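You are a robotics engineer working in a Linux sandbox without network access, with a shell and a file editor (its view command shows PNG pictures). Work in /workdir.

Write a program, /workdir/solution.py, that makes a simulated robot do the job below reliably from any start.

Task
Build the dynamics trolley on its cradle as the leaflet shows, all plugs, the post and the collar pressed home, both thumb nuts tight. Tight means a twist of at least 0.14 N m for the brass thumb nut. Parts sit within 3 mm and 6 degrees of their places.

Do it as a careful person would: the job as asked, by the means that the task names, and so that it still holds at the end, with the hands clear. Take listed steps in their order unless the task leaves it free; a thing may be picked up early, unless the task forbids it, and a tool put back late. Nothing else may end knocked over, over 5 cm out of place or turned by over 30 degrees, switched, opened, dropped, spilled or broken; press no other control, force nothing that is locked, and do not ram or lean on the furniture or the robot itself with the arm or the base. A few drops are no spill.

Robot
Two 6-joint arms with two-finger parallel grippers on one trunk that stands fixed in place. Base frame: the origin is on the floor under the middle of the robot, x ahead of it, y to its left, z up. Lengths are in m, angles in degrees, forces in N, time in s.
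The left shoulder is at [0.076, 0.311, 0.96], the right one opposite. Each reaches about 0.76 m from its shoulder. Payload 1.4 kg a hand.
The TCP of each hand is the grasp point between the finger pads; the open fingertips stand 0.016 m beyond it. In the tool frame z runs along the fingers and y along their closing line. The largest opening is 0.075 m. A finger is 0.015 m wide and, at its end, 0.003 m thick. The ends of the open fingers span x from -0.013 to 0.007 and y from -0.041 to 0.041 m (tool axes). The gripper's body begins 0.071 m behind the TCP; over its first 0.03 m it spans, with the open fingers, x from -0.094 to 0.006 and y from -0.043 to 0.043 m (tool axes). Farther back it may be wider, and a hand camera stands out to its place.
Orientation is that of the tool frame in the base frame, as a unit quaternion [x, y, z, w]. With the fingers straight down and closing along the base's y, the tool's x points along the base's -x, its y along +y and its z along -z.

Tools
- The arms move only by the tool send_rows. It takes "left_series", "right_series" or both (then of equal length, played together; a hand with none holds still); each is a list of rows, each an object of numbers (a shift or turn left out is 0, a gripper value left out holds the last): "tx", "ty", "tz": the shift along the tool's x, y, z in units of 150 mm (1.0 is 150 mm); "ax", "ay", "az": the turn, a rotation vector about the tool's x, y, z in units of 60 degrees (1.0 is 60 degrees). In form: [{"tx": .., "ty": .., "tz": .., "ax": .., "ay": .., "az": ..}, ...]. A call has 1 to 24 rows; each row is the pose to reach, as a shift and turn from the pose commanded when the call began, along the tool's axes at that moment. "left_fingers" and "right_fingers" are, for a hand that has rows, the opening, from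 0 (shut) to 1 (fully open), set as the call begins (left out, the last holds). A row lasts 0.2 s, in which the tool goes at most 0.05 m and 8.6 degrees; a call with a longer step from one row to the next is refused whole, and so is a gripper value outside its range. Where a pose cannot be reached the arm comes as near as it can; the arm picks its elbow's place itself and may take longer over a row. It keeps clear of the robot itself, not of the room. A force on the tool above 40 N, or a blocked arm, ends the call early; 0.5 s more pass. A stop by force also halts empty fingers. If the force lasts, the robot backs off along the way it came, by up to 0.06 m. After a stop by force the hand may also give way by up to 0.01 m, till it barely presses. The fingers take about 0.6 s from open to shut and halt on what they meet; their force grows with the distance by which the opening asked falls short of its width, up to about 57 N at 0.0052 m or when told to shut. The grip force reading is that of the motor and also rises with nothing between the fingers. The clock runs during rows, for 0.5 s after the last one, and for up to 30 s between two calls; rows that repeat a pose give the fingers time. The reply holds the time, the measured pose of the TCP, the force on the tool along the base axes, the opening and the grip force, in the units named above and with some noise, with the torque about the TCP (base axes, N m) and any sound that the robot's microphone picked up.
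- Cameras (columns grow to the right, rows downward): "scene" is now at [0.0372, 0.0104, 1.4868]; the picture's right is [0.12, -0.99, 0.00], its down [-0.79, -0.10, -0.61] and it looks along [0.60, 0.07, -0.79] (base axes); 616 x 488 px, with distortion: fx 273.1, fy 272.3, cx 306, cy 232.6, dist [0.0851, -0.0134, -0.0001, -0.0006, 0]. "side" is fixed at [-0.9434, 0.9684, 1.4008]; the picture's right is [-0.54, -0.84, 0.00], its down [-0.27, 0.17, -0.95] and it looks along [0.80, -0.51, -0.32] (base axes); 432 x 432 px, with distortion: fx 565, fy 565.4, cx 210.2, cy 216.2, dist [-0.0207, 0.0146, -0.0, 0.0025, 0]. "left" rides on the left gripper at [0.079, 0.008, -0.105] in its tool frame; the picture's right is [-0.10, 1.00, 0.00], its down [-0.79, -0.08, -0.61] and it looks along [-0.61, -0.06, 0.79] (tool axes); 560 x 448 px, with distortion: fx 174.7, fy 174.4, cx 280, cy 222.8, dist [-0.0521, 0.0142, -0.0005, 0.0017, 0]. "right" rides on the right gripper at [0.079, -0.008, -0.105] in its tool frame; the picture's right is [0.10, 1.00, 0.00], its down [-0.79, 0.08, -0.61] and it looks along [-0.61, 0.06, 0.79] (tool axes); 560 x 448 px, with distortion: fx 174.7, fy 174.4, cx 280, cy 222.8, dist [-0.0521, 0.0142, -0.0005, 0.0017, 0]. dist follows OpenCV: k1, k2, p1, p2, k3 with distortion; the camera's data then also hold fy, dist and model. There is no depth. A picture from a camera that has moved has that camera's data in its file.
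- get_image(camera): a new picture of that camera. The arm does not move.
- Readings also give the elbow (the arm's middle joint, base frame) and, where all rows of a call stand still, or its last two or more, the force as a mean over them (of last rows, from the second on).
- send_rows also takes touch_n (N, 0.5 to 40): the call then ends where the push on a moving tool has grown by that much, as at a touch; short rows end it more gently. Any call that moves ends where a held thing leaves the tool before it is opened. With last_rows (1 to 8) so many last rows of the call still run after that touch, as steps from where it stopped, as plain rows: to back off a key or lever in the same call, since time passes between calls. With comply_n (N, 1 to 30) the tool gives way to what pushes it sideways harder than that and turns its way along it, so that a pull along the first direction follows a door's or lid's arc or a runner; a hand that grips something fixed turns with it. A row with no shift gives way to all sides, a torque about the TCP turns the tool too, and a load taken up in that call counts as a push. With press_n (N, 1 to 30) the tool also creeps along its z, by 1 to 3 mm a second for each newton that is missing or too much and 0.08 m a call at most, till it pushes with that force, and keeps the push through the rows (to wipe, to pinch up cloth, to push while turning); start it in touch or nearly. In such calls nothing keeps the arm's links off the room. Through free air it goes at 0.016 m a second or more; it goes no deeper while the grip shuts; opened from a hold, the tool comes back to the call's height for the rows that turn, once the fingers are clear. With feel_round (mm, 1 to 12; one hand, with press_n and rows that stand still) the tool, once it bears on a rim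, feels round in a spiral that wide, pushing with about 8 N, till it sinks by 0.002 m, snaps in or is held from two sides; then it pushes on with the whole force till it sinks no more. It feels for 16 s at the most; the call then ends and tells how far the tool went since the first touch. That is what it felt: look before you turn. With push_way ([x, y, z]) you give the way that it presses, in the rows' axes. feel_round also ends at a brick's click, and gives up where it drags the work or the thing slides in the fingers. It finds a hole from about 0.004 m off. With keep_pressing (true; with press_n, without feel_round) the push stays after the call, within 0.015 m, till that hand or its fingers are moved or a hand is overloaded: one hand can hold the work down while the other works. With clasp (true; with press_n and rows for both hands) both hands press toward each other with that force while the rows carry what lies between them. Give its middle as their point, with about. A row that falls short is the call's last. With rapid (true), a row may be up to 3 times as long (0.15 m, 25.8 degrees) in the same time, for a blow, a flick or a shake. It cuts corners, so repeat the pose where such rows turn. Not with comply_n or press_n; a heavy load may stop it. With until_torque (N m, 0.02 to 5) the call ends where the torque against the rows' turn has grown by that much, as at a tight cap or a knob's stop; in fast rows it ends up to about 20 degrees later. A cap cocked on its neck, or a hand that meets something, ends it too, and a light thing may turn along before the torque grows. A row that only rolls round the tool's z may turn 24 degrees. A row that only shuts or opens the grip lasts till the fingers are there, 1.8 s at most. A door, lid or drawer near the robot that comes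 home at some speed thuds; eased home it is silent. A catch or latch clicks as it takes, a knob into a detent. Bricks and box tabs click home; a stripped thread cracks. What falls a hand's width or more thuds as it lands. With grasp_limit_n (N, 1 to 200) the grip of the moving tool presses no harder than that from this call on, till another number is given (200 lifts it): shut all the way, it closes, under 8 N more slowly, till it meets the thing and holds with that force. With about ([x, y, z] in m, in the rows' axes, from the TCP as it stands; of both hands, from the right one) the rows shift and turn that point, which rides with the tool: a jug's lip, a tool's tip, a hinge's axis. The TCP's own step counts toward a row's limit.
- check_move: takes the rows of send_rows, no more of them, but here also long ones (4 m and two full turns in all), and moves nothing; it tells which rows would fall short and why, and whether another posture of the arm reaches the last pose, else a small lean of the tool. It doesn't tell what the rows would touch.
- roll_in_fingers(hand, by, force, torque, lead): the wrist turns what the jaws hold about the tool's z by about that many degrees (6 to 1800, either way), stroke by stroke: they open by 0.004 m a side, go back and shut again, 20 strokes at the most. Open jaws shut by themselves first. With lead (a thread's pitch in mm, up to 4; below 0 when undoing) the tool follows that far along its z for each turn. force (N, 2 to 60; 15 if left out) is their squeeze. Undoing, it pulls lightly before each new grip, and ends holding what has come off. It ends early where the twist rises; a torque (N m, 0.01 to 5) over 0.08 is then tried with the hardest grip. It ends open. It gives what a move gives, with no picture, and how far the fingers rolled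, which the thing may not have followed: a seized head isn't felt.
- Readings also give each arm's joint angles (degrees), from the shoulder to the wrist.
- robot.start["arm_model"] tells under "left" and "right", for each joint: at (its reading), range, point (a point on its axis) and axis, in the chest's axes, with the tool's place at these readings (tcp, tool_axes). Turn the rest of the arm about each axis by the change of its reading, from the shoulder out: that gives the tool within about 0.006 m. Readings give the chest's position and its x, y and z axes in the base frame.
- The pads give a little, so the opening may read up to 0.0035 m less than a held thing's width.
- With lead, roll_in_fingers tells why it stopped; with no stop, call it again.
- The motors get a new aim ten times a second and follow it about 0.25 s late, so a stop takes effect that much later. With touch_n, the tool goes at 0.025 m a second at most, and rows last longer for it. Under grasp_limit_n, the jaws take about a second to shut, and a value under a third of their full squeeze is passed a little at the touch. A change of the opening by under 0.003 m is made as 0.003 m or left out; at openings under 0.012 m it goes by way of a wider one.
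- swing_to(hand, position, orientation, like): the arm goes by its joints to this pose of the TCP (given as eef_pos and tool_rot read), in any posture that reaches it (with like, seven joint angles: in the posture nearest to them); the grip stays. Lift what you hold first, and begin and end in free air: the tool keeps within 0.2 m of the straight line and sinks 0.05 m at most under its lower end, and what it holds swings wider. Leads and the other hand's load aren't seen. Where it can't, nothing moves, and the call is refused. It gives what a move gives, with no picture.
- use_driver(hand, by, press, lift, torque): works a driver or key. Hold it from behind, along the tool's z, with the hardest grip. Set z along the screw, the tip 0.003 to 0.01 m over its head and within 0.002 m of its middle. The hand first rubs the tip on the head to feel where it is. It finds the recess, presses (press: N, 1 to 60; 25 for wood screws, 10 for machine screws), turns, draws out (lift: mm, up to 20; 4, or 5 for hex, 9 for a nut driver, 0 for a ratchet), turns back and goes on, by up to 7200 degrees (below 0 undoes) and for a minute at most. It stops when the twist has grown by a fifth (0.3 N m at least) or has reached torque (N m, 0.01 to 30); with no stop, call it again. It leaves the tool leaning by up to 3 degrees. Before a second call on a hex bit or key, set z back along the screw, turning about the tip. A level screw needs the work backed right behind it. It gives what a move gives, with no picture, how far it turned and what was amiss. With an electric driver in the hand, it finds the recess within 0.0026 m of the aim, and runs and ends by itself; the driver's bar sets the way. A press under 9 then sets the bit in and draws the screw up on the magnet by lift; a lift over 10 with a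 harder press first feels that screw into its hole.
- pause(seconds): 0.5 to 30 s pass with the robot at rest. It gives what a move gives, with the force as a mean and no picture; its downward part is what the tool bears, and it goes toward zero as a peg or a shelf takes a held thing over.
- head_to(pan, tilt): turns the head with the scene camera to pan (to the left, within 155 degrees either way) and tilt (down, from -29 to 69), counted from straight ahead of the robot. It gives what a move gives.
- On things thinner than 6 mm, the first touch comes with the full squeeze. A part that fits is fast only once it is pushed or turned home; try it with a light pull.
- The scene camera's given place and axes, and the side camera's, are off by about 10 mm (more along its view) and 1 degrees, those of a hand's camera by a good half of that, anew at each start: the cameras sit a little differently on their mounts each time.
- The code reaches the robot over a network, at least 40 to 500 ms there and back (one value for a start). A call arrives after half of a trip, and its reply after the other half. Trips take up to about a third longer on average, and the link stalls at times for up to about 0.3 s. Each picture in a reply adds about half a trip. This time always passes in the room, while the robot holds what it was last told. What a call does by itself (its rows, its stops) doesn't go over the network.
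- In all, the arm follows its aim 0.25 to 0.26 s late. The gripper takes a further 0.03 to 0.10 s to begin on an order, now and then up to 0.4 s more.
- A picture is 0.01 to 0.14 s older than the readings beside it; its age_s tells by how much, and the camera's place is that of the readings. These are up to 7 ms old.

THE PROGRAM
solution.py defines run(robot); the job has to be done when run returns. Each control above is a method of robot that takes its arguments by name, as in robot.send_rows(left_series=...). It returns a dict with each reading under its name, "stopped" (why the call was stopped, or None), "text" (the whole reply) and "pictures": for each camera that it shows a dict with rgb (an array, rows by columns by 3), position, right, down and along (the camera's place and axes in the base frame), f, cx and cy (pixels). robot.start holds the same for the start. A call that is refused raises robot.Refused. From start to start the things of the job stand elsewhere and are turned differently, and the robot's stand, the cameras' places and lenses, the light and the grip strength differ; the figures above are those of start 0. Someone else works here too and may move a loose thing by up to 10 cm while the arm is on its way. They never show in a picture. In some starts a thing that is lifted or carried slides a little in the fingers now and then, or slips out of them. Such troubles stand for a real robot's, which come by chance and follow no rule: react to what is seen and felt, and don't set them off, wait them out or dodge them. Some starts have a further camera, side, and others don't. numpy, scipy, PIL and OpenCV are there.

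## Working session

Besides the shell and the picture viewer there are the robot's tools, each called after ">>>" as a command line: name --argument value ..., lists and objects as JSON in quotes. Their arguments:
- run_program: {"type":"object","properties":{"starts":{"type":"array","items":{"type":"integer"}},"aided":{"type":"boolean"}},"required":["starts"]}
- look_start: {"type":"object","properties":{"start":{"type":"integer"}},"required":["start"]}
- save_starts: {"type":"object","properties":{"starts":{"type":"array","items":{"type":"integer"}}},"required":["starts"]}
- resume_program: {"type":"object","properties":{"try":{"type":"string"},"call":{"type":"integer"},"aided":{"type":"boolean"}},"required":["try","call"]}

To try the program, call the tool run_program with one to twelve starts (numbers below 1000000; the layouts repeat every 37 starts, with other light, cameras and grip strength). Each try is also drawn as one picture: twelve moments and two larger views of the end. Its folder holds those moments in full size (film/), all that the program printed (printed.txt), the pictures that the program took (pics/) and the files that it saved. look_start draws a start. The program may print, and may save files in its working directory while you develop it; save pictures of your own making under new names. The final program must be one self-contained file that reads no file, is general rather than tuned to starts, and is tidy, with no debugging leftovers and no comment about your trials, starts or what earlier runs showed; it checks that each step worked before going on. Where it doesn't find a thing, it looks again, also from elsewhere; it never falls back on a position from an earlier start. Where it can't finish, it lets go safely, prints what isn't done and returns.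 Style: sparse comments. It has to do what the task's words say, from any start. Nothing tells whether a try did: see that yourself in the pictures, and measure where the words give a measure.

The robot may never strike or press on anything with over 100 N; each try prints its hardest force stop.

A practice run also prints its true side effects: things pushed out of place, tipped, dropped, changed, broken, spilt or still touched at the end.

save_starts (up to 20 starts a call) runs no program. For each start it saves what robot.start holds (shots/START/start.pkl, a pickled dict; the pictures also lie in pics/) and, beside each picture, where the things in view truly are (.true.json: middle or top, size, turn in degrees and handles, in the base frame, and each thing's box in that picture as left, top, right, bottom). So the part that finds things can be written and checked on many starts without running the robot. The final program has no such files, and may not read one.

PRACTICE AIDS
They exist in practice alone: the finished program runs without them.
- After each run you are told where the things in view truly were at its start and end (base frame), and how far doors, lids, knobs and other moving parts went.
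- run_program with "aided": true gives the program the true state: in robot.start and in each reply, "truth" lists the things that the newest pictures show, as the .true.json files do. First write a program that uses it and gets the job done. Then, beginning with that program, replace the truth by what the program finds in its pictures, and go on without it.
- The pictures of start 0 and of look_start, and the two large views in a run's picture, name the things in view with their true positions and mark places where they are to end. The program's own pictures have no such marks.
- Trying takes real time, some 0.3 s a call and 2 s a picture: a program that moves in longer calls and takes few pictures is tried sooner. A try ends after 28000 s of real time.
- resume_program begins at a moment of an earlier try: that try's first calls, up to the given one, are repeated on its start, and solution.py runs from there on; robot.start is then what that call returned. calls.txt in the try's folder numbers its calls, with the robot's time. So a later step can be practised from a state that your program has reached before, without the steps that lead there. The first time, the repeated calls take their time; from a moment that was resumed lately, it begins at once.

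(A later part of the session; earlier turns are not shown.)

```bash
cd /workdir && cat src/a_geom.py src/b_models.py
```

```text
"""Builds the dynamics trolley. Lengths are in mm, poses are 4 x 4 matrices."""
import bisect
import collections
import functools
import heapq
import itertools

import cv2
import numpy as np
from scipy.spatial import ConvexHull
from scipy.spatial.transform import Rotation

EX, EY, EZ = np.eye(3)
HANDS = ('left', 'right')


def at(x=0.0, y=0.0, z=0.0):
    T = np.eye(4)
    T[:3, 3] = x, y, z
    return T


def step(d):
    """The pose for a shift d[:3] and a rotation vector d[3:]."""
    T = at(*d[:3])
    T[:3, :3] = cv2.Rodrigues(np.array(d[3:], float))[0]
    return T


def rotvec(R):
    w = np.array([R[2, 1] - R[1, 2], R[0, 2] - R[2, 0], R[1, 0] - R[0, 1]]) / 2
    s, c = np.linalg.norm(w), (R[0, 0] + R[1, 1] + R[2, 2] - 1) / 2
    if s > 1e-6:
        return w * np.arctan2(s, c) / s
    return w if c > 0 else Rotation.from_matrix(R[:3, :3]).as_rotvec()


def unstep(T):
    return np.r_[T[:3, 3], rotvec(T)]


def turn(axis, degrees):
    return step(np.r_[0, 0, 0, np.asarray(axis) * np.radians(degrees)])


def inv(T):
    out = T.copy()
    out[..., :3, :3] = np.swapaxes(T[..., :3, :3], -1, -2)
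    out[..., :3, 3:] = -out[..., :3, :3] @ T[..., :3, 3:]
    return out


def apply(T, points):
    if T.ndim == 2:
        return np.asarray(points) @ T[:3, :3].T + T[:3, 3]
    return points @ np.swapaxes(T[..., :3, :3], -1, -2) + T[..., None, :3, 3]


def blend(A, B, share):
    return A @ step(unstep(inv(A) @ B) * share)


def angle(A, B):
    return np.degrees(np.linalg.norm(rotvec(A[:3, :3].T @ B[:3, :3])))


def norm(v):
    return np.linalg.norm(v, axis=-1)


def unit(v):
    return v / np.maximum(norm(v)[..., None], 1e-12)


def skew(v):
    return np.array([[0, -v[2], v[1]], [v[2], 0, -v[0]], [-v[1], v[0], 0]])


def twist_map(T):
    """Maps a small step in the frame T to a twist about the world's origin."""
    R = T[:3, :3]
    return np.block([[R, skew(T[:3, 3]) @ R], [np.zeros((3, 3)), R]])


class Solid:
    """A convex piece of one colour. Colour None hides what lies behind it."""

    def __init__(self, corners, colour, drawn=True, hard=True):
        self.corners = np.array(corners, float)
        self.colour = colour
        self.drawn = drawn and colour is not None
        self.hard = hard
        self.hull = ConvexHull(self.corners)
        eq = self.hull.equations
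        self.planes = eq[np.unique(eq.round(5) + 0.0, axis=0, return_index=True)[1]]

    def edges(self):
        """Corner pairs with the normals of the two faces that meet there."""
        hull = self.hull
        for a, (simplex, others) in enumerate(zip(hull.simplices, hull.neighbors)):
            for k, b in enumerate(others):
                n, m = hull.equations[a, :3], hull.equations[b, :3]
                if a < b and n @ m < 0.9999:
                    yield simplex[k - 1], simplex[k - 2], n, m


def box(x, y, z, colour, **kw):
    """Each extent is a pair of bounds or a half width."""
    spans = [(-s, s) if np.isscalar(s) else s for s in (x, y, z)]
    return Solid(list(itertools.product(*spans)), colour, **kw)


def rod(axis, centre, span, radius, colour, tip=None, **kw):
    """A cylinder or cone along axis 0, 1 or 2; centre gives the two other coordinates."""
    a = np.linspace(0, 2 * np.pi, 32 if radius > 8 else 20, endpoint=False)
    ring = np.c_[np.cos(a), np.sin(a)]
    ends = zip(span, (radius, radius if tip is None else tip))
    return Solid(np.vstack([np.insert(ring * r + centre, axis, h, 1) for h, r in ends]), colour, **kw)


def hole(x, y, z, radius, colour):
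    return rod(2, (x, y), (z - 0.1, z + 0.05), radius, colour, hard=False)


class Shape:
    def __init__(self, *solids):
        self.solids = solids
        self.corners = np.vstack([s.corners for s in solids])
        self.low = np.array([s.corners.min(0) for s in solids])
        self.high = np.array([s.corners.max(0) for s in solids])
        self.centres = (self.low + self.high) / 2
        self.radii = norm(self.high - self.low) / 2
        self.centre = (self.low.min(0) + self.high.max(0)) / 2
        self.radius = norm(self.corners - self.centre).max()
        self.colours = np.array([s.colour or (-1, -1, -1) for s in solids], float)
        rows, first = [], 0
        for k, s in enumerate(solids):
            for i, j, n, m in s.edges() if s.drawn else ():
                length = norm(s.corners[j] - s.corners[i])
                count = int(length / 0.9) + 1
                t = (np.arange(count) + 0.5) / count
                rows.append(np.c_[t, np.tile(np.r_[first + i, first + j, k, length / count, n, m], (count, 1))])
            first += len(s.corners)
        rows = np.vstack(rows) if rows else np.zeros((0, 11))
        self.share, self.ends, self.owner = rows[:, :1], rows[:, 1:3].astype(int), rows[:, 3].astype(int)
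        self.length, self.faces = rows[:, 4], rows[:, 5:].reshape(-1, 2, 3)
        a, b = self.corners[self.ends.T]
        self.points, self.tangents = a + (b - a) * self.share, unit(b - a)
        self._skins = {}

    def skin(self, spacing):
        """Points on the surface, for clearance checks."""
        if spacing not in self._skins:
            hard = [s for s in self.solids if s.hard]
            points = [s.corners for s in hard]
            for tri in np.vstack([s.corners[s.hull.simplices] for s in hard]):
                n = int(norm(tri - np.roll(tri, 1, 0)).max() / spacing) + 1
                points.append(np.array([(i, j, n - i - j) for i in range(n + 1) for j in range(n + 1 - i)]) / n @ tri)
            points = np.vstack(points)
            self._skins[spacing] = points[np.unique(np.round(points / spacing) + 0.0, axis=0, return_index=True)[1]]
        return self._skins[spacing]

    def distance(self, points, limit):
        """Lower bounds of the points' distances to the shape, at most limit; negative inside."""
        out = np.full(points.shape[:-1], float(limit))
        near = ((points > self.low.min(0) - limit) & (points < self.high.max(0) + limit)).all(-1)
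        if near.any():
            points, best = points[near], out[near]
            for k in np.flatnonzero((self.low - limit < points.max(0)).all(1) & (self.high + limit > points.min(0)).all(1)):
                solid = self.solids[k]
                gap = np.maximum(self.low[k] - points, points - self.high[k])
                close = np.flatnonzero(np.maximum(np.maximum(gap[:, 0], gap[:, 1]), gap[:, 2]) < best)
                if solid.hard and len(close):
                    inner = (solid.planes[:, :3] @ points[close].T + solid.planes[:, 3:]).max(0)
                    inner = np.where(inner > 0, np.maximum(inner, norm(np.maximum(gap[close], 0))), inner)
                    best[close] = np.minimum(best[close], inner)
            out[near] = best
        return out


def cast(origin, rays, bodies):
    """For each ray the first hit among (shape, pose) pairs: body, solid and colour."""
    depth = np.full(len(rays), np.inf)
    body, solid = np.full((2, len(rays)), -1)
    colour = np.full((len(rays), 3), -1.0)
    for b, (shape, T) in enumerate(bodies):
        o = (origin - T[:3, 3]) @ T[:3, :3]
        c = shape.centre - o
        chosen = np.arange(len(rays))
        if c @ c > shape.radius ** 2:
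            chosen = np.flatnonzero(rays @ (T[:3, :3] @ c) > np.sqrt(c @ c - shape.radius ** 2))
            if not len(chosen):
                continue
        d = rays[chosen] @ T[:3, :3]
        c = shape.centres - o
        reach = (c * c).sum(1) - shape.radii ** 2
        near = c @ d.T > np.where(reach > 0, np.sqrt(np.abs(reach)), -np.inf)[:, None]
        for k in np.flatnonzero(near.any(1)):
            planes = shape.solids[k].planes
            rate = planes[:, :3] @ d[near[k]].T
            t = -(planes[:, :3] @ o + planes[:, 3])[:, None] / np.where(rate == 0, 1e-12, rate)
            enter = np.where(rate < 0, t, -np.inf).max(0)
            i = chosen[near[k]]
            hit = (enter > 0) & (enter < np.where(rate < 0, np.inf, t).min(0)) & (enter < depth[i])
            i = i[hit]
            depth[i], body[i], solid[i], colour[i] = enter[hit], b, k, shape.colours[k]
    return body, solid, colour
GREY, WOOD, PLATE, BROWN = (150, 150, 138), (175, 132, 86), (70, 69, 70), (112, 70, 38)
BLUE, WHITE, RED, GREEN = (40, 72, 132), (212, 208, 202), (165, 38, 35), (40, 110, 55)
YELLOW, BRASS, BLACK, IRON = (195, 145, 25), (150, 116, 40), (40, 39, 41), (66, 65, 70)
STEEL, ALLOY, FINGER, WALL = (160, 157, 155), (150, 148, 152), (68, 67, 67), (220, 215, 210)
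BOTH = (-1, 1)
TABLE = 740.0


def pins(*places):
    return [rod(2, p, span, 2, (215, 213, 215), tip) for p in places for span, tip in (((-7, 0), 2), ((-7, -10), 0.7))]


def room_shapes(x, y):
    """The table top and what stands around it, for a cradle at x, y."""
    top = box((x - 243, x + 555), (y - 733, y + 800), (-30, 0), GREY, drawn=False)
    others = [box((-400, 150), 420, (600, 885), (70, 68, 70), drawn=False),
              box((-500, 2500), 2500, (-10, 0), (80, 80, 82), drawn=False),
              box((x + 560, x + 570), 2500, (0, 2500), WALL, drawn=False),
              box((-500, 1300), (y - 745, y - 733), (0, 2500), WALL, drawn=False),
              box((-500, 1300), (2000, 2010), (0, 2500), WALL, drawn=False),
              box((x + 165, x + 330), (y - 270, y + 270), (TABLE, TABLE + 260), (215, 208, 195), drawn=False),
              box((x + 25, x + 285), (y + 495, y + 780), (TABLE, TABLE + 50), None)]
    return Shape(top), Shape(*others)


def cradle_shape():
    solids = [box(147.7, 58.5, (0, 15.5), PLATE), box(130, 24.6, (15.5, 35.1), BROWN)]
    for s in BOTH:
        solids.append(box((s * 130.5, s * 138.7), 24.6, (15.5, 39.2), BROWN))
        solids += [box((s * 37.5, s * 52.6), (t * 29.5, t * 36.5), (15.5, 39.2), BROWN) for t in BOTH]
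    return Shape(*solids)


def chassis_shape():
    solids = [box(130, 29, (35.1, 38.8), BLUE)]
    for s, end, shade in ((-1, WHITE, (85, 82, 76)), (1, RED, (75, 12, 12))):
        solids += [box((s * 110, s * 130), 29, (38.8, 50.7), end), box(84.6, (s * 24.1, s * 29), (38.8, 50.7), BLUE),
                   rod(2, (s * 52, 0), (38.8, 65), 8, BLUE), rod(2, (s * 52, 0), (65, 82.7), 3, STEEL),
                   box((s * 31, s * 33.3), 17.8, (38.8, 47), BLUE, drawn=False)]
        for t in BOTH:
            x, wall = s * 88 + t * 12.5, (t * 24.1, t * 29)
            solids += [box((x - 7.2, x + 7.2), 8.6, (38.8, 49.2), BLUE), hole(x, 0, 49.2, 2.7, (12, 22, 50)),
                       hole(s * 120, t * 9, 50.7, 2.7, shade), box((s * 91.4, s * 110), wall, (38.8, 50.7), BLUE),
                       box((s * 84.6, s * 91.4), wall, (38.8, 43.7), (185, 182, 176)),
                       box((s * 13, s * 31), (t * 15.6, t * 17.8), (38.8, 47), BLUE, drawn=False)]
    return Shape(*solids)


@functools.lru_cache(64)
def hand_shape(hand, opening):
    """The gripper in its tool frame, with its camera and wrist."""
    levels = [(16, 5.8, -4.7, -0.25, 2.4), (6, 6.2, -15.6, -0.05, 3.9), (-4, 5, -23.7, 0.2, 6.5),
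              (-16, 6.5, -35.4, 1.1, 8.6), (-30, 6, -47, 1.7, 15), (-50, 6.5, -80, 2, 28)]
    side = 7.8 if hand == 'left' else -7.8
    solids = [box((-94, 7), 44, (-102, -57), None), rod(2, (-44, 0), (-205, -102), 33, None),
              box((-12, 74), (side - 5, side + 5), (-120, -109), None),
              box((73, 100), (side - 13, side + 13), (-129, -106), None)]
    for s in BOTH:
        rings = [[(x, s * (opening / 2 + y), z) for x, y in ((front, face), (front, out), (back, face), (back, 0.4 * face + 0.6 * out))]
                 for z, front, back, face, out in levels]
        solids += [Solid(rings[k] + rings[k + 1], FINGER, drawn=k < 4) for k in range(5)]
        solids.append(box((-92, 7), (s * (opening / 2 + 2), s * (opening / 2 + 29)), (-70, -50), None))
    return Shape(*solids)


@functools.lru_cache(None)
def hand_skin(hand, fine):
    """Points on the shut gripper, and the side to which each goes as it opens."""
    shape = hand_shape(hand, 20)
    frame, fingers = Shape(*shape.solids[:4]), Shape(*shape.solids[4:])
    if fine:
        tips, rest = fingers.skin(2.5), fingers.skin(6)
        points = [frame.skin(11), tips[tips[:, 2] > -6], rest[rest[:, 2] <= -6]]
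    else:
        corners = np.unique(fingers.corners, axis=0)
        points = [Shape(shape.solids[0], shape.solids[3]).corners, corners[np.isin(corners[:, 2], (16, 6, -16, -50))]]
    side = np.r_[np.zeros(len(points[0])), np.sign(np.vstack(points[1:])[:, 1])][:, None] * EY
    return np.vstack(points) - 10 * side, side


def hand_points(hand, opening, fine=True):
    points, side = hand_skin(hand, fine)
    return points + side * np.asarray(opening)[..., None, None] / 2


class Kind:
    """A sort of part. holds: (pose, half sizes, axes along which the fingers may close).

    turns: how many turns about z leave it unchanged. weight is in N. shows: the least score that it has in a picture.
    """

    def __init__(self, solids, holds, turns, pressed=False, weight=0.15, squeeze=200, flips=False, shows=0.25):
        self.shape = Shape(*solids)
        self.holds, self.pressed, self.weight, self.squeeze = holds, pressed, weight, squeeze
        self.round, self.flips, self.shows = turns > 2, flips, shows
        self.same = np.array([turn(EZ, 360 * k / turns) @ turn(EX, 180 * f) for f in range(1 + flips) for k in range(turns)])
        self.colour = solids[0].colour

    def grips(self):
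        return make_grips(self)


def disc(radius, height, bore, colour, shade, **kw):
    solids = [rod(2, (0, 0), (0, height), radius, colour), hole(0, 0, height, bore, shade)]
    return Kind(solids, [(at(z=height / 2), (0, radius, height / 2), 'y')], 24, **kw)


def make_kinds():
    plug = pins((0, -9), (0, 9))
    block = [(at(0, y, 8.8), (8.7, 7.7, 8.8), 'x') for y in (-8, 8)] + [(at(z=8.8), (8.7, 15.7, 8.8), 'xy')]
    wheels = [rod(2, (0, 0), (-36.5, 36.5), 2.4, (135, 130, 128))]
    for s in BOTH:
        wheels += [rod(2, (0, 0), (s * 36.5, s * 43.8), 23, BLACK), rod(2, (0, 0), (s * 36.4, s * 43.9), 19.8, (190, 183, 172)),
                   rod(2, (0, 0), (s * 31, s * 36.5), 5, (180, 173, 162), drawn=False)]
    deck = [box(105, 27, (0, 6.2), ALLOY), rod(2, (0, 0), (6.2, 13.8), 12.8, BLACK), hole(0, 0, 13.8, 4, (12, 12, 12)),
            box((-100, -80), 20, (6.2, 11), GREEN)]
    for s in BOTH:
        deck += [hole(s * 52, 0, 6.2, 3.3, (60, 55, 52)), hole(-90, s * 9, 11, 2.5, (18, 50, 25))]
    boss = [(turn(EZ, yaw) @ at(z=10), (12.8, 0, 3.8), 'x') for yaw in range(-60, 61, 15)]
    ring = rod(2, (-14, 0), (7.9, 10.1), 8, None)
    return {
        'wheel set': Kind(wheels, [(at(z=16.5), (0, 2.4, 8), 'y'), (at(z=40.1), (0, 23, 3.6), 'y'),
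                                   (at(15, 0, 40.1), (7, 10, 3.7), 'z')], 24, weight=0.4, flips=True),
        'ballast': Kind([box(30, 15, (0, 20), IRON)], [(at(z=10), (30, 15, 10), 'xy')], 2, weight=2.6),
        'keeper': Kind([box(19.8, 8.6, (0, 14), YELLOW)] + pins((-12.5, 0), (12.5, 0)),
                       [(at(z=7), (19.8, 8.6, 7), 'xyz'), (at(11, 0, 7), (8.8, 8.6, 7), 'y')], 2, True),
        'tow eye': Kind([box(8.7, 15.7, (0, 17.6), WHITE), ring] + plug, block, 1, True),
        'buffer': Kind([box(8.7, 15.7, (0, 17.6), RED), rod(0, (0, 9), (8.7, 18), 3.8, STEEL),
                        rod(0, (0, 9), (18, 27.3), 7.8, BLACK)] + plug, block, 1, True),
        'deck': Kind(deck, [(at(z=3.1), (15, 27, 3.1), 'y'), *boss], 1, weight=1.5),
        'nut': Kind([rod(2, (0, 0), (4, 14), 10.8, BRASS), rod(2, (0, 0), (0, 4), 7, BRASS), hole(0, 0, 14, 3.2, (45, 30, 10))],
                    [(at(z=9), (0, 10.5, 5), 'y')], 24),
        'post': Kind([rod(2, (0, 0), (0, 46), 5.6, (128, 124, 122)), rod(2, (0, 0), (-13, 0), 3.8, STEEL)],
                     [(at(z=30), (0, 5.6, 15), 'y')], 24, True, shows=-1),
        'brass mass': disc(24, 7, 6.5, BRASS, (110, 85, 55), weight=1),
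        'red mass': disc(24, 11, 6.5, RED, (80, 25, 20), weight=1),
        'clip': Kind([box(9.6, 13.8, (0, 15.4), GREEN), box(14.8, 7, (12, 31.8), GREEN)] + plug,
                     [(at(z=23), (14.8, 7, 8.8), 'xy'), (at(z=7.5), (9.6, 13.8, 7.5), 'xy')], 2, True),
        'collar': disc(12, 14, 6.4, (52, 51, 54), (20, 18, 17), pressed=True),
        'card': Kind([box(45, 1, (0, 25.8), BLACK)] + [box((s * 20.2, s * 45), 1, (25.8, 55), BLACK) for s in BOTH],
                     [(at(32.6, 0, 42), (12.4, 1, 13), 'y'), (at(z=19), (18, 1, 6.8), 'y')], 2),
    }


ON_ITS_WHEELS = turn(EX, 90)
BOARD = box(125, 140, (0, 22), WOOD)
BOARDS = [
    ([box((s * 60, s * 85), (76, 124), (22, 32), WOOD, drawn=False) for s in BOTH]
     + [hole(83 + s * 12.5, y, 22, 3.3, (55, 38, 20)) for s in BOTH for y in (-105, -45)],
     [('deck', at(0, 100, 32)), ('ballast', at(-60, 35, 22)), ('wheel set', at(-76, -75, 45) @ ON_ITS_WHEELS),
      ('wheel set', at(2, -75, 45) @ ON_ITS_WHEELS), ('keeper', at(83, -45, 22)), ('keeper', at(83, -105, 22))]),
    ([box(30, (110 + s * 1.5, 110 + s * 9), (22, 34), (160, 120, 78)) for s in BOTH],
     [('card', at(0, 110, 22)), ('clip', at(-85, 45, 22)), ('tow eye', at(-5, 45, 22)), ('buffer', at(65, 45, 22)),
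      ('brass mass', at(-80, -25, 32)), ('brass mass', at(0, -25, 32)), ('red mass', at(80, -25, 32)),
      ('nut', at(-85, -100, 22)), ('nut', at(-20, -100, 22)), ('collar', at(35, -100, 22)), ('post', at(85, -100, 22))]),
]
# The leaflet's steps: the part, what carries it, its place there, and its way from the first touch to that place.
STEPS = [
    ('wheel set', 'chassis', at(88, 0, 46.2) @ ON_ITS_WHEELS, 8), ('wheel set', 'chassis', at(-88, 0, 46.2) @ ON_ITS_WHEELS, 8),
    ('ballast', 'chassis', at(0, 0, 38.8), 8),
    ('keeper', 'chassis', at(88, 0, 49.2), 10), ('keeper', 'chassis', at(-88, 0, 49.2), 10),
    ('tow eye', 'chassis', at(-120, 0, 50.7), 10), ('buffer', 'chassis', at(120, 0, 50.7), 10),
    ('deck', 'chassis', at(0, 0, 65), 17.7),
    ('nut', 'chassis', at(-52, 0, 77), 5.8), ('nut', 'chassis', at(52, 0, 77), 5.8),
    ('post', 'deck', at(0, 0, 13.8), 13),
    ('brass mass', 'deck', at(0, 0, 13.8), 46), ('brass mass', 'deck', at(0, 0, 20.8), 39), ('red mass', 'deck', at(0, 0, 27.8), 32),
    ('clip', 'deck', at(-90, 0, 11), 10), ('collar', 'deck', at(0, 0, 38.8), 21),
    ('card', 'clip', at(0, 0, 15.4), 16.4),
]
```

```bash
cd /workdir && cat src/c_view.py src/d_chain.py src/e_belief.py
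```

```text
def tone(rgb):
    """Log brightness and two log colour ratios; their differences ignore exposure and tint."""
    log = np.log(rgb + np.float32(14))
    return log @ np.array([[0.2, 0.9, -0.45], [0.25, -0.9, -0.45], [0.1, 0, 0.9]], np.float32)


def likeness(tones, colour):
    return np.exp(-0.5 * (((tones - tone(np.array(colour))) / (0.25, 0.16, 0.22)) ** 2).sum(-1))


def lookup(image, uv):
    flat = np.asarray(uv, np.float32).reshape(-1, 2)
    padded = np.zeros((len(flat) // 512 * 512 + 512, 2), np.float32)
    padded[:len(flat)] = flat
    out = cv2.remap(image, padded.reshape(-1, 512, 2), None, cv2.INTER_LINEAR, borderMode=cv2.BORDER_REPLICATE)
    return out.reshape(len(padded), -1)[:len(flat)].reshape(uv.shape[:-1] + (-1,))


class Picture:
    def __init__(self, data):
        self.rgb = np.asarray(data['rgb'], np.float32)
        self.f = np.array([data['f'], data.get('fy', data['f'])])
        self.middle = np.array([data['cx'], data['cy']])
        self.dist = np.array(data.get('dist', np.zeros(5)), float)
        self.size = np.array(self.rgb.shape[1::-1])
        self.stated = at(*np.array(data['position']) * 1000)
        self.stated[:3, :3] = Rotation.from_matrix(np.c_[data['right'], data['down'], data['along']]).as_matrix()
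        self._tones = {}

    def tones(self, blur):
        if blur not in self._tones:
            self._tones[blur] = tone(cv2.GaussianBlur(self.rgb, (0, 0), blur))
        return self._tones[blur]

    def project(self, points):
        """Pixels of points in the camera's frame."""
        z = np.maximum(points[..., 2], 1e-3)
        x, y = np.clip(points[..., 0] / z, -3, 3), np.clip(points[..., 1] / z, -3, 3)
        k1, k2, p1, p2, k3 = self.dist
        r2 = x * x + y * y
        s = np.minimum(r2, 5.0 if self.f[0] < 200 else 2.6)
        gain = 1 + s * (k1 + s * (k2 + s * k3))
        u = x * gain + 2 * p1 * x * y + p2 * (r2 + 2 * x * x)
        v = y * gain + 2 * p2 * x * y + p1 * (r2 + 2 * y * y)
        return np.stack([u, v], -1) * self.f + self.middle

    def rays(self, uv):
        K = np.array([[self.f[0], 0, self.middle[0]], [0, self.f[1], self.middle[1]], [0, 0, 1]])
        xy = cv2.undistortPoints(np.asarray(uv, float).reshape(-1, 1, 2), K, self.dist)[:, 0]
        return unit(np.c_[xy, np.ones(len(xy))])

    def slopes(self, camera, points):
        """Pixels of world points, and their change with a shift of the points."""
        local = apply(inv(camera), points)
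        uv = self.project(local)
        return uv, np.stack([self.project(local + 0.01 * e) - uv for e in camera[:3, :3]], -1) * 100

    def inside(self, uv, margin=3):
        return ((uv > margin) & (uv < self.size - 1 - margin)).all(-1)


class Outline:
    """The visible colour edges of some of the bodies, as a camera should show them."""

    def __init__(self, picture, camera, bodies, wanted, spacing=2.0, width=1.6):
        eye, back = camera[:3, 3], inv(camera)
        parts = []
        for b in wanted:
            shape, T = bodies[b]
            sight = shape.points - apply(inv(T), eye)
            facing = np.einsum('nkj,nj->nk', shape.faces, sight) < 0
            k = np.flatnonzero(facing[:, 0] != facing[:, 1])
            local = apply(back @ T, shape.points[k])
            seen = (local[:, 2] > 15) & picture.inside(picture.project(local))
            k, local = k[seen], local[seen]
            ahead = picture.project(local + 0.01 * shape.tangents[k] @ (back @ T)[:3, :3].T)
            run = np.cumsum(norm(ahead - picture.project(local)) * 100 * shape.length[k]) / spacing
            k = k[np.diff(np.floor(run), prepend=0) > 0]
            out = unit(np.cross(shape.tangents[k], sight[k]))
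            out *= np.sign((out * shape.faces[k].sum(1)).sum(1))[:, None]
            R = T[:3, :3].T
            parts.append((np.full(len(k), b), k, shape.owner[k], apply(T, shape.points[k]), shape.tangents[k] @ R, out @ R))
        body, index, owner, points, tangents, out = map(np.concatenate, zip(*parts))
        uv, slope = picture.slopes(camera, points)
        along = unit(np.einsum('nij,nj->ni', slope, tangents))
        normal = np.c_[-along[:, 1], along[:, 0]]
        rate = np.einsum('ni,nij,nj->n', normal, slope, out)
        normal *= np.sign(rate)[:, None]
        offsets = np.array([-width, -0.4, 0.4, width])[:, None, None] / np.maximum(np.abs(rate), 0.05)[:, None]
        hit, solid, colour = cast(eye, unit(points + offsets * out - eye).reshape(-1, 3), bodies)
        hit, solid, colour = hit.reshape(4, -1), solid.reshape(4, -1), colour.reshape(4, -1, 3)
        inner, outer = 0.4 * colour[0] + 0.6 * colour[1], 0.6 * colour[2] + 0.4 * colour[3]
        keep = (hit[1] == body) & (solid[1] == owner) & (colour[:, :, 0] >= 0).all(0)
        keep &= norm(tone(np.abs(colour[2])) - tone(np.abs(colour[1]))) > 0.12
        self.picture = picture
        self.body, self.index, self.points = body[keep], index[keep], points[keep]
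        self.uv, self.slope, self.normal = uv[keep], slope[keep], normal[keep]
        self.inner, self.outer, self.behind = inner[keep], outer[keep], hit[2][keep]
        self.contrast = tone(self.outer) - tone(self.inner)

    def motion(self):
        """How each edge point's pixel follows a twist of its body about the world's origin."""
        return np.concatenate([self.slope, np.cross(self.points[:, None], self.slope)], 2)

    def match(self, uv=None, blur=0.7, reach=1.5, pick=slice(None)):
        """Per edge point, from 1 where the picture has the expected contrast down to -1."""
        uv = self.uv[pick] if uv is None else uv
        tones, shift, wanted = self.picture.tones(blur), self.normal[pick] * reach, self.contrast[pick]
        found = lookup(tones, uv + shift) - lookup(tones, uv - shift)
        wanted = wanted.astype(np.float32)
        agree = np.einsum('...i,...i->...', found, wanted)
        return 2 * agree / (np.einsum('...i,...i->...', found, found) + (wanted ** 2).sum(-1) + 0.004)

    def measure(self, uv, reach):
        """How far each edge lies from uv along its normal, in pixels, and a weight for that."""
        s = np.arange(-reach - 1.0, reach + 1.01, 0.5)
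        side = np.c_[self.normal[:, 1], -self.normal[:, 0]][:, None] * 0.7
        line = uv[:, None] + s[:, None] * self.normal[:, None]
        rgb = sum(lookup(self.picture.rgb, line + k * side) for k in (-1, 0, 1)) / 3
        change = self.outer - self.inner
        grey = unit(self.outer + self.inner)
        way = change - 0.6 * grey * (change * grey).sum(1, keepdims=True)
        profile = np.einsum('nsc,nc->ns', rgb, way / (way * change).sum(1, keepdims=True))
        rise = profile[:, 2:] - profile[:, :-2]
        mid = rise[:, 1:-1]
        peak = (mid >= rise[:, :-2]) & (mid >= rise[:, 2:])
        k = np.argmax(peak * np.minimum(mid, 0.6) * np.exp(-0.5 * (s[2:-2] / reach) ** 2), 1)
        n = np.arange(len(k))
        a, b, c = rise[n, k], rise[n, k + 1], rise[n, k + 2]
        offset = s[k + 2] + 0.25 * np.clip((a - c) / np.minimum(a - 2 * b + c, -1e-6), -1, 1)
        weight = peak[n, k] * np.clip(b / 0.2, 0, 1) * np.clip(b * norm(change) / 14, 0, 1)
        return offset, weight * np.clip(self.match(uv + offset[:, None] * self.normal) * 2, 0, 1)
class Chain:
    """The kinematics of one arm."""

    STRAIGHT = np.radians([0, 0, 90, 0, 90, 0])

    def __init__(self, model, chest):
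        self.used = norm(np.array(model['axis'])) > 0.5
        self.limits = np.radians(model['range'])[self.used]
        self.zero = np.radians(model['at'])[self.used]
        self.points = (np.array(model['point'])[self.used] + chest) * 1000
        self.axes = unit(np.array(model['axis'])[self.used])
        self.tool = at(*(np.array(model['tcp']) + chest) * 1000)
        self.tool[:3, :3] = Rotation.from_matrix(np.transpose(model['tool_axes'])).as_matrix()
        self.tool, self.points, self.axes = self.frames(self.STRAIGHT)
        self.zero = self.STRAIGHT
        self.signs = np.sign((self.axes * [EZ, -EY, -EY, -EY, EZ, EX]).sum(1))
        self.wrist = np.r_[self.points[4, :2], self.points[5, 2]]

    def frames(self, q):
        """The tool's pose, and a point on each joint's axis with its direction."""
        R, t = np.eye(3), np.zeros(3)
        points, axes = np.empty((2, 6, 3))
        for j, (point, axis) in enumerate(zip(self.points, self.axes)):
            points[j], axes[j] = R @ point + t, R @ axis
            R = R @ cv2.Rodrigues(axis * (q[j] - self.zero[j]))[0]
            t = points[j] - R @ point
        T = at(*t)
        T[:3, :3] = R
        return T @ self.tool, points, axes

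    def pose(self, q):
        return self.frames(q)[0]

    def jacobian(self, q, point=np.zeros(3)):
        """Shift of a point that rides with the tool, and the tool's turn, for each joint."""
        _, points, axes = self.frames(q)
        return np.vstack([np.cross(axes, point - points).T, axes.T])

    def solve(self, T):
        """Joint angles for one or many poses; NaN where the arm is too short."""
        D = T @ inv(self.tool)
        ahead, side = D[..., :3, 0], D[..., :3, 1]
        wrist = D[..., :3, :3] @ self.wrist + D[..., :3, 3]
        flat = (wrist - self.points[0])[..., :2] @ [1, 1j]
        yaw = np.angle(flat)
        aim = ahead[..., :2] @ [1, 1j] * np.exp(-1j * yaw)
        pitch = np.arctan2(ahead[..., 2], aim.real)
        shoulder, elbow, hand, end = np.vstack([self.points[1:4], self.wrist])[:, ::2] @ [1, 1j]
        upper, fore = elbow - shoulder, hand - elbow
        goal = self.points[0, 0] + np.abs(flat) + 1j * wrist[..., 2] - shoulder - (end - hand) * np.exp(1j * pitch)
        cosine = (np.abs(goal) ** 2 - abs(upper) ** 2 - abs(fore) ** 2) / (2 * abs(upper * fore))
        bend = -np.arccos(np.where(np.abs(cosine) <= 1, cosine, np.nan)) - np.angle(fore / upper)
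        with np.errstate(invalid='ignore'):
            lift = np.angle(goal / (upper + fore * np.exp(1j * bend)))
        up = np.stack([-np.sin(pitch) * np.cos(yaw), -np.sin(pitch) * np.sin(yaw), np.cos(pitch)], -1)
        roll = np.arctan2((side * up).sum(-1), (side * np.cross(up, ahead)).sum(-1))
        angles = np.stack([yaw, lift, bend, pitch - lift - bend, np.arcsin(np.clip(aim.imag, -1, 1)), roll], -1)
        return self.STRAIGHT + ((angles + np.pi) % (2 * np.pi) - np.pi) * self.signs

    def room(self, q):
        """Degrees left to the nearest joint limit or awkward posture."""
        low = np.maximum(self.limits[:, 0], np.radians([-100, -60, 22, -90, 15, -180]))
        high = np.minimum(self.limits[:, 1], np.radians([100, 110, 160, 90, 165, 180]))
        return np.nan_to_num(np.degrees(np.minimum(q - low, high - q).min(-1)), nan=-99.0)
def spread(shift, degrees):
    """Standard deviations of a pose, from a number or three for its shift and for its turn."""
    return np.r_[np.ones(3) * shift, np.ones(3) * np.radians(degrees)]


class Belief:
    """One Kalman filter over all poses and over the errors of the arms and cameras."""

    def __init__(self):
        self.cover = np.zeros((0, 0))
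        self.owners = []
        self.random = np.random.default_rng(0)

    def enrol(self, owner, sigma):
        n = len(self.cover)
        self.cover = np.pad(self.cover, (0, len(sigma)))
        self.cover[n:, n:] = np.diag(np.square(sigma))
        self.owners.append(owner)
        return slice(n, n + len(sigma))

    def nudge(self, change):
        for owner in self.owners:
            owner.nudge(change[owner.slot])

    def save(self):
        return self.cover.copy(), [(owner.parent, owner.local.copy()) for owner in self.owners]

    def restore(self, saved):
        self.cover = saved[0].copy()
        for owner, (parent, local) in zip(self.owners, saved[1]):
            owner.parent, owner.local = parent, local.copy()

    def between(self, body, other):
        """How the body's pose relative to the other follows the filter's state, in the body's frame."""
        return twist_map(inv(body.pose)) @ (body.twists() - other.twists())

    def doubt(self, body, other):
        A = self.between(body, other)
        return A @ self.cover @ A.T

    def learn(self, A, gap, sigma):
        gain = np.linalg.solve(A @ self.cover @ A.T + np.diag(np.square(sigma)), A @ self.cover).T
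        self.nudge(gain @ gap)
        self.cover -= gain @ A @ self.cover
        self.cover = (self.cover + self.cover.T) / 2

    def search(self, picture, camera, bodies, group, anchor):
        """Tries many poses of the group within its doubt; returns the best as a step in the anchor's frame."""
        scene = [(b.shape, b.pose) for b in bodies]
        wanted = [bodies.index(b) for b in group]
        frame, view, doubt = anchor.pose, camera.pose, self.doubt(anchor, camera)
        best, cloud, prior = np.eye(4), 1.7 * doubt, np.linalg.pinv(doubt, 1e-12)
        for blur, count in ((2.5, 3000), (1.6, 1500), (1.0, 900), (0.7, 500)):
            move = frame @ best @ inv(frame)
            for k in wanted:
                scene[k] = bodies[k].shape, move @ bodies[k].pose
            outline = Outline(picture, view, scene, wanted, 2.0, 1.6)
            if len(outline.uv) < 10:
                break
            pick = self.random.permutation(len(outline.uv))[:200]
            steps = self.random.multivariate_normal(np.zeros(6), cloud, count, check_valid='ignore')
            steps[0] = 0
            shifts = np.einsum('nij,kj->kni', outline.motion()[pick] @ twist_map(frame @ best), steps)
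            if blur > 1 and np.median(norm(shifts)) < 1.2 * blur:
                continue
            total = steps + unstep(best)
            score = outline.match(outline.uv[pick] + shifts, blur, 1.2 * blur + 0.7, pick).mean(1)
            top = np.argsort(0.002 * ((total @ prior) * total).sum(1) - score)[:25]
            best, cloud = best @ step(steps[top[0]]), np.cov(steps[top].T) + 0.02 * cloud
        return unstep(best)

    def fit(self, picture, camera, bodies, group):
        """Matches a group that moves as one to the picture; returns how well each body shows."""
        saved, anchor, n = self.save(), group[0], len(self.cover)
        wanted = [bodies.index(b) for b in group]

        def trace():
            return Outline(picture, camera.pose, [(b.shape, b.pose) for b in bodies], wanted)

        outline, total = trace(), np.zeros(n)
        if len(outline.uv) < 10:
            return {}
        A = self.between(anchor, camera)
        motion = outline.motion() @ twist_map(anchor.pose) @ A
        if np.median(((motion @ self.cover) * motion).sum((1, 2))) > 1.0:
            found = self.search(picture, camera, bodies, group, anchor)
            total = self.cover @ A.T @ np.linalg.solve(A @ self.cover @ A.T + 1e-12 * np.eye(6), found)
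            self.nudge(total)
            outline = trace()
        for reach in (3, 2, 2):
            if len(outline.uv) < 10:
                self.restore(saved)
                return {}
            offset, weight = outline.measure(outline.uv, reach)
            across = np.einsum('ni,nij->nj', outline.normal, outline.motion())
            members = [(outline.body == k, bodies[k].twists() - camera.twists()) for k in wanted if k in outline.body]
            change = np.zeros(n)
            for _ in range(4):
                H, g = np.zeros((n, n)), np.zeros(n)
                for own, twists in members:
                    J, r = across[own], offset[own]
                    w = weight[own] / (1 + ((r - J @ (twists @ change)) / (reach / 3)) ** 2)
                    w /= 0.3 ** 2 * (1 + w.sum() / 60)
                    # Blur may swell or shrink a whole outline, so its size says little.
                    swell = J.T @ w / (w.sum() + 0.25 ** -2)
                    H += twists.T @ (J.T @ (J * w[:, None]) - np.outer(swell, J.T @ w)) @ twists
                    g += twists.T @ (J.T @ (w * r) - swell * (w @ r))
                after = np.linalg.solve(np.eye(n) + self.cover @ H, self.cover)
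                change = after @ (g + H @ total) - total
            self.nudge(change)
            total += change
            outline = trace()
            if norm(change @ np.swapaxes(motion, 1, 2)).max() < 0.4:
                break
        match = outline.match() if len(outline.uv) else np.zeros(0)
        if len(match) < 10 or match.mean() < 0.22:
            self.restore(saved)
            return {b: 0.0 for b in group}
        self.cover = (after + after.T) / 2
        return {bodies[k]: match[outline.body == k].mean() for k in wanted if (outline.body == k).sum() >= 8}

    def see(self, picture, camera, bodies, wanted):
        """Learns from one picture, group by group, the large and well known things first."""
        todo, scores = list(wanted), {}
        while todo:
            anchor = todo[0]
            slack = [np.diag(self.doubt(b, anchor)) @ np.repeat([1, b.shape.radius ** 2], 3) for b in todo]
            group = [b for b, s in zip(todo, slack) if s < 2.0 ** 2]
            scores.update(self.fit(picture, camera, bodies, group))
            todo = [b for b in todo if b not in group]
        return scores


class Body:
    """A rigid thing, placed relative to its parent."""

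    def __init__(self, belief, name, shape, parent, local, sigma):
        self.belief, self.name, self.shape, self.parent, self.local = belief, name, shape, parent, local.copy()
        self.slot = belief.enrol(self, sigma)

    @property
    def pose(self):
        return self.local if self.parent is None else self.parent.pose @ self.local

    @property
    def middle(self):
        return apply(self.pose, self.shape.centre) if self.shape else self.pose[:3, 3]

    def nudge(self, change):
        self.local = self.local @ step(change)

    def twists(self):
        out = np.zeros((6, len(self.belief.cover))) if self.parent is None else self.parent.twists()
        out[:, self.slot] = twist_map(self.pose)
        return out

    def attach(self, parent):
        """Gives the body a new parent and leaves it where it is."""
        F = np.eye(len(self.belief.cover))
        F[self.slot] = self.belief.between(self, parent)
        self.belief.cover = F @ self.belief.cover @ F.T
        self.parent, self.local = parent, inv(parent.pose) @ self.pose

    def loosen(self, sigma, frame=None):
        """Adds doubt, given about the body's middle along the axes of a frame (the world's if None)."""
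        axes = at(*self.middle)
        if frame is not None:
            axes[:3, :3] = frame[:3, :3]
        G = twist_map(inv(self.pose) @ axes) * sigma
        self.belief.cover[self.slot, self.slot] += G @ G.T

    def put(self, parent, local, sigma):
        """Forgets what was known and starts again from this place."""
        self.parent, self.local = parent, local.copy()
        self.belief.cover[self.slot] = self.belief.cover[:, self.slot] = 0
        self.loosen(sigma)
```

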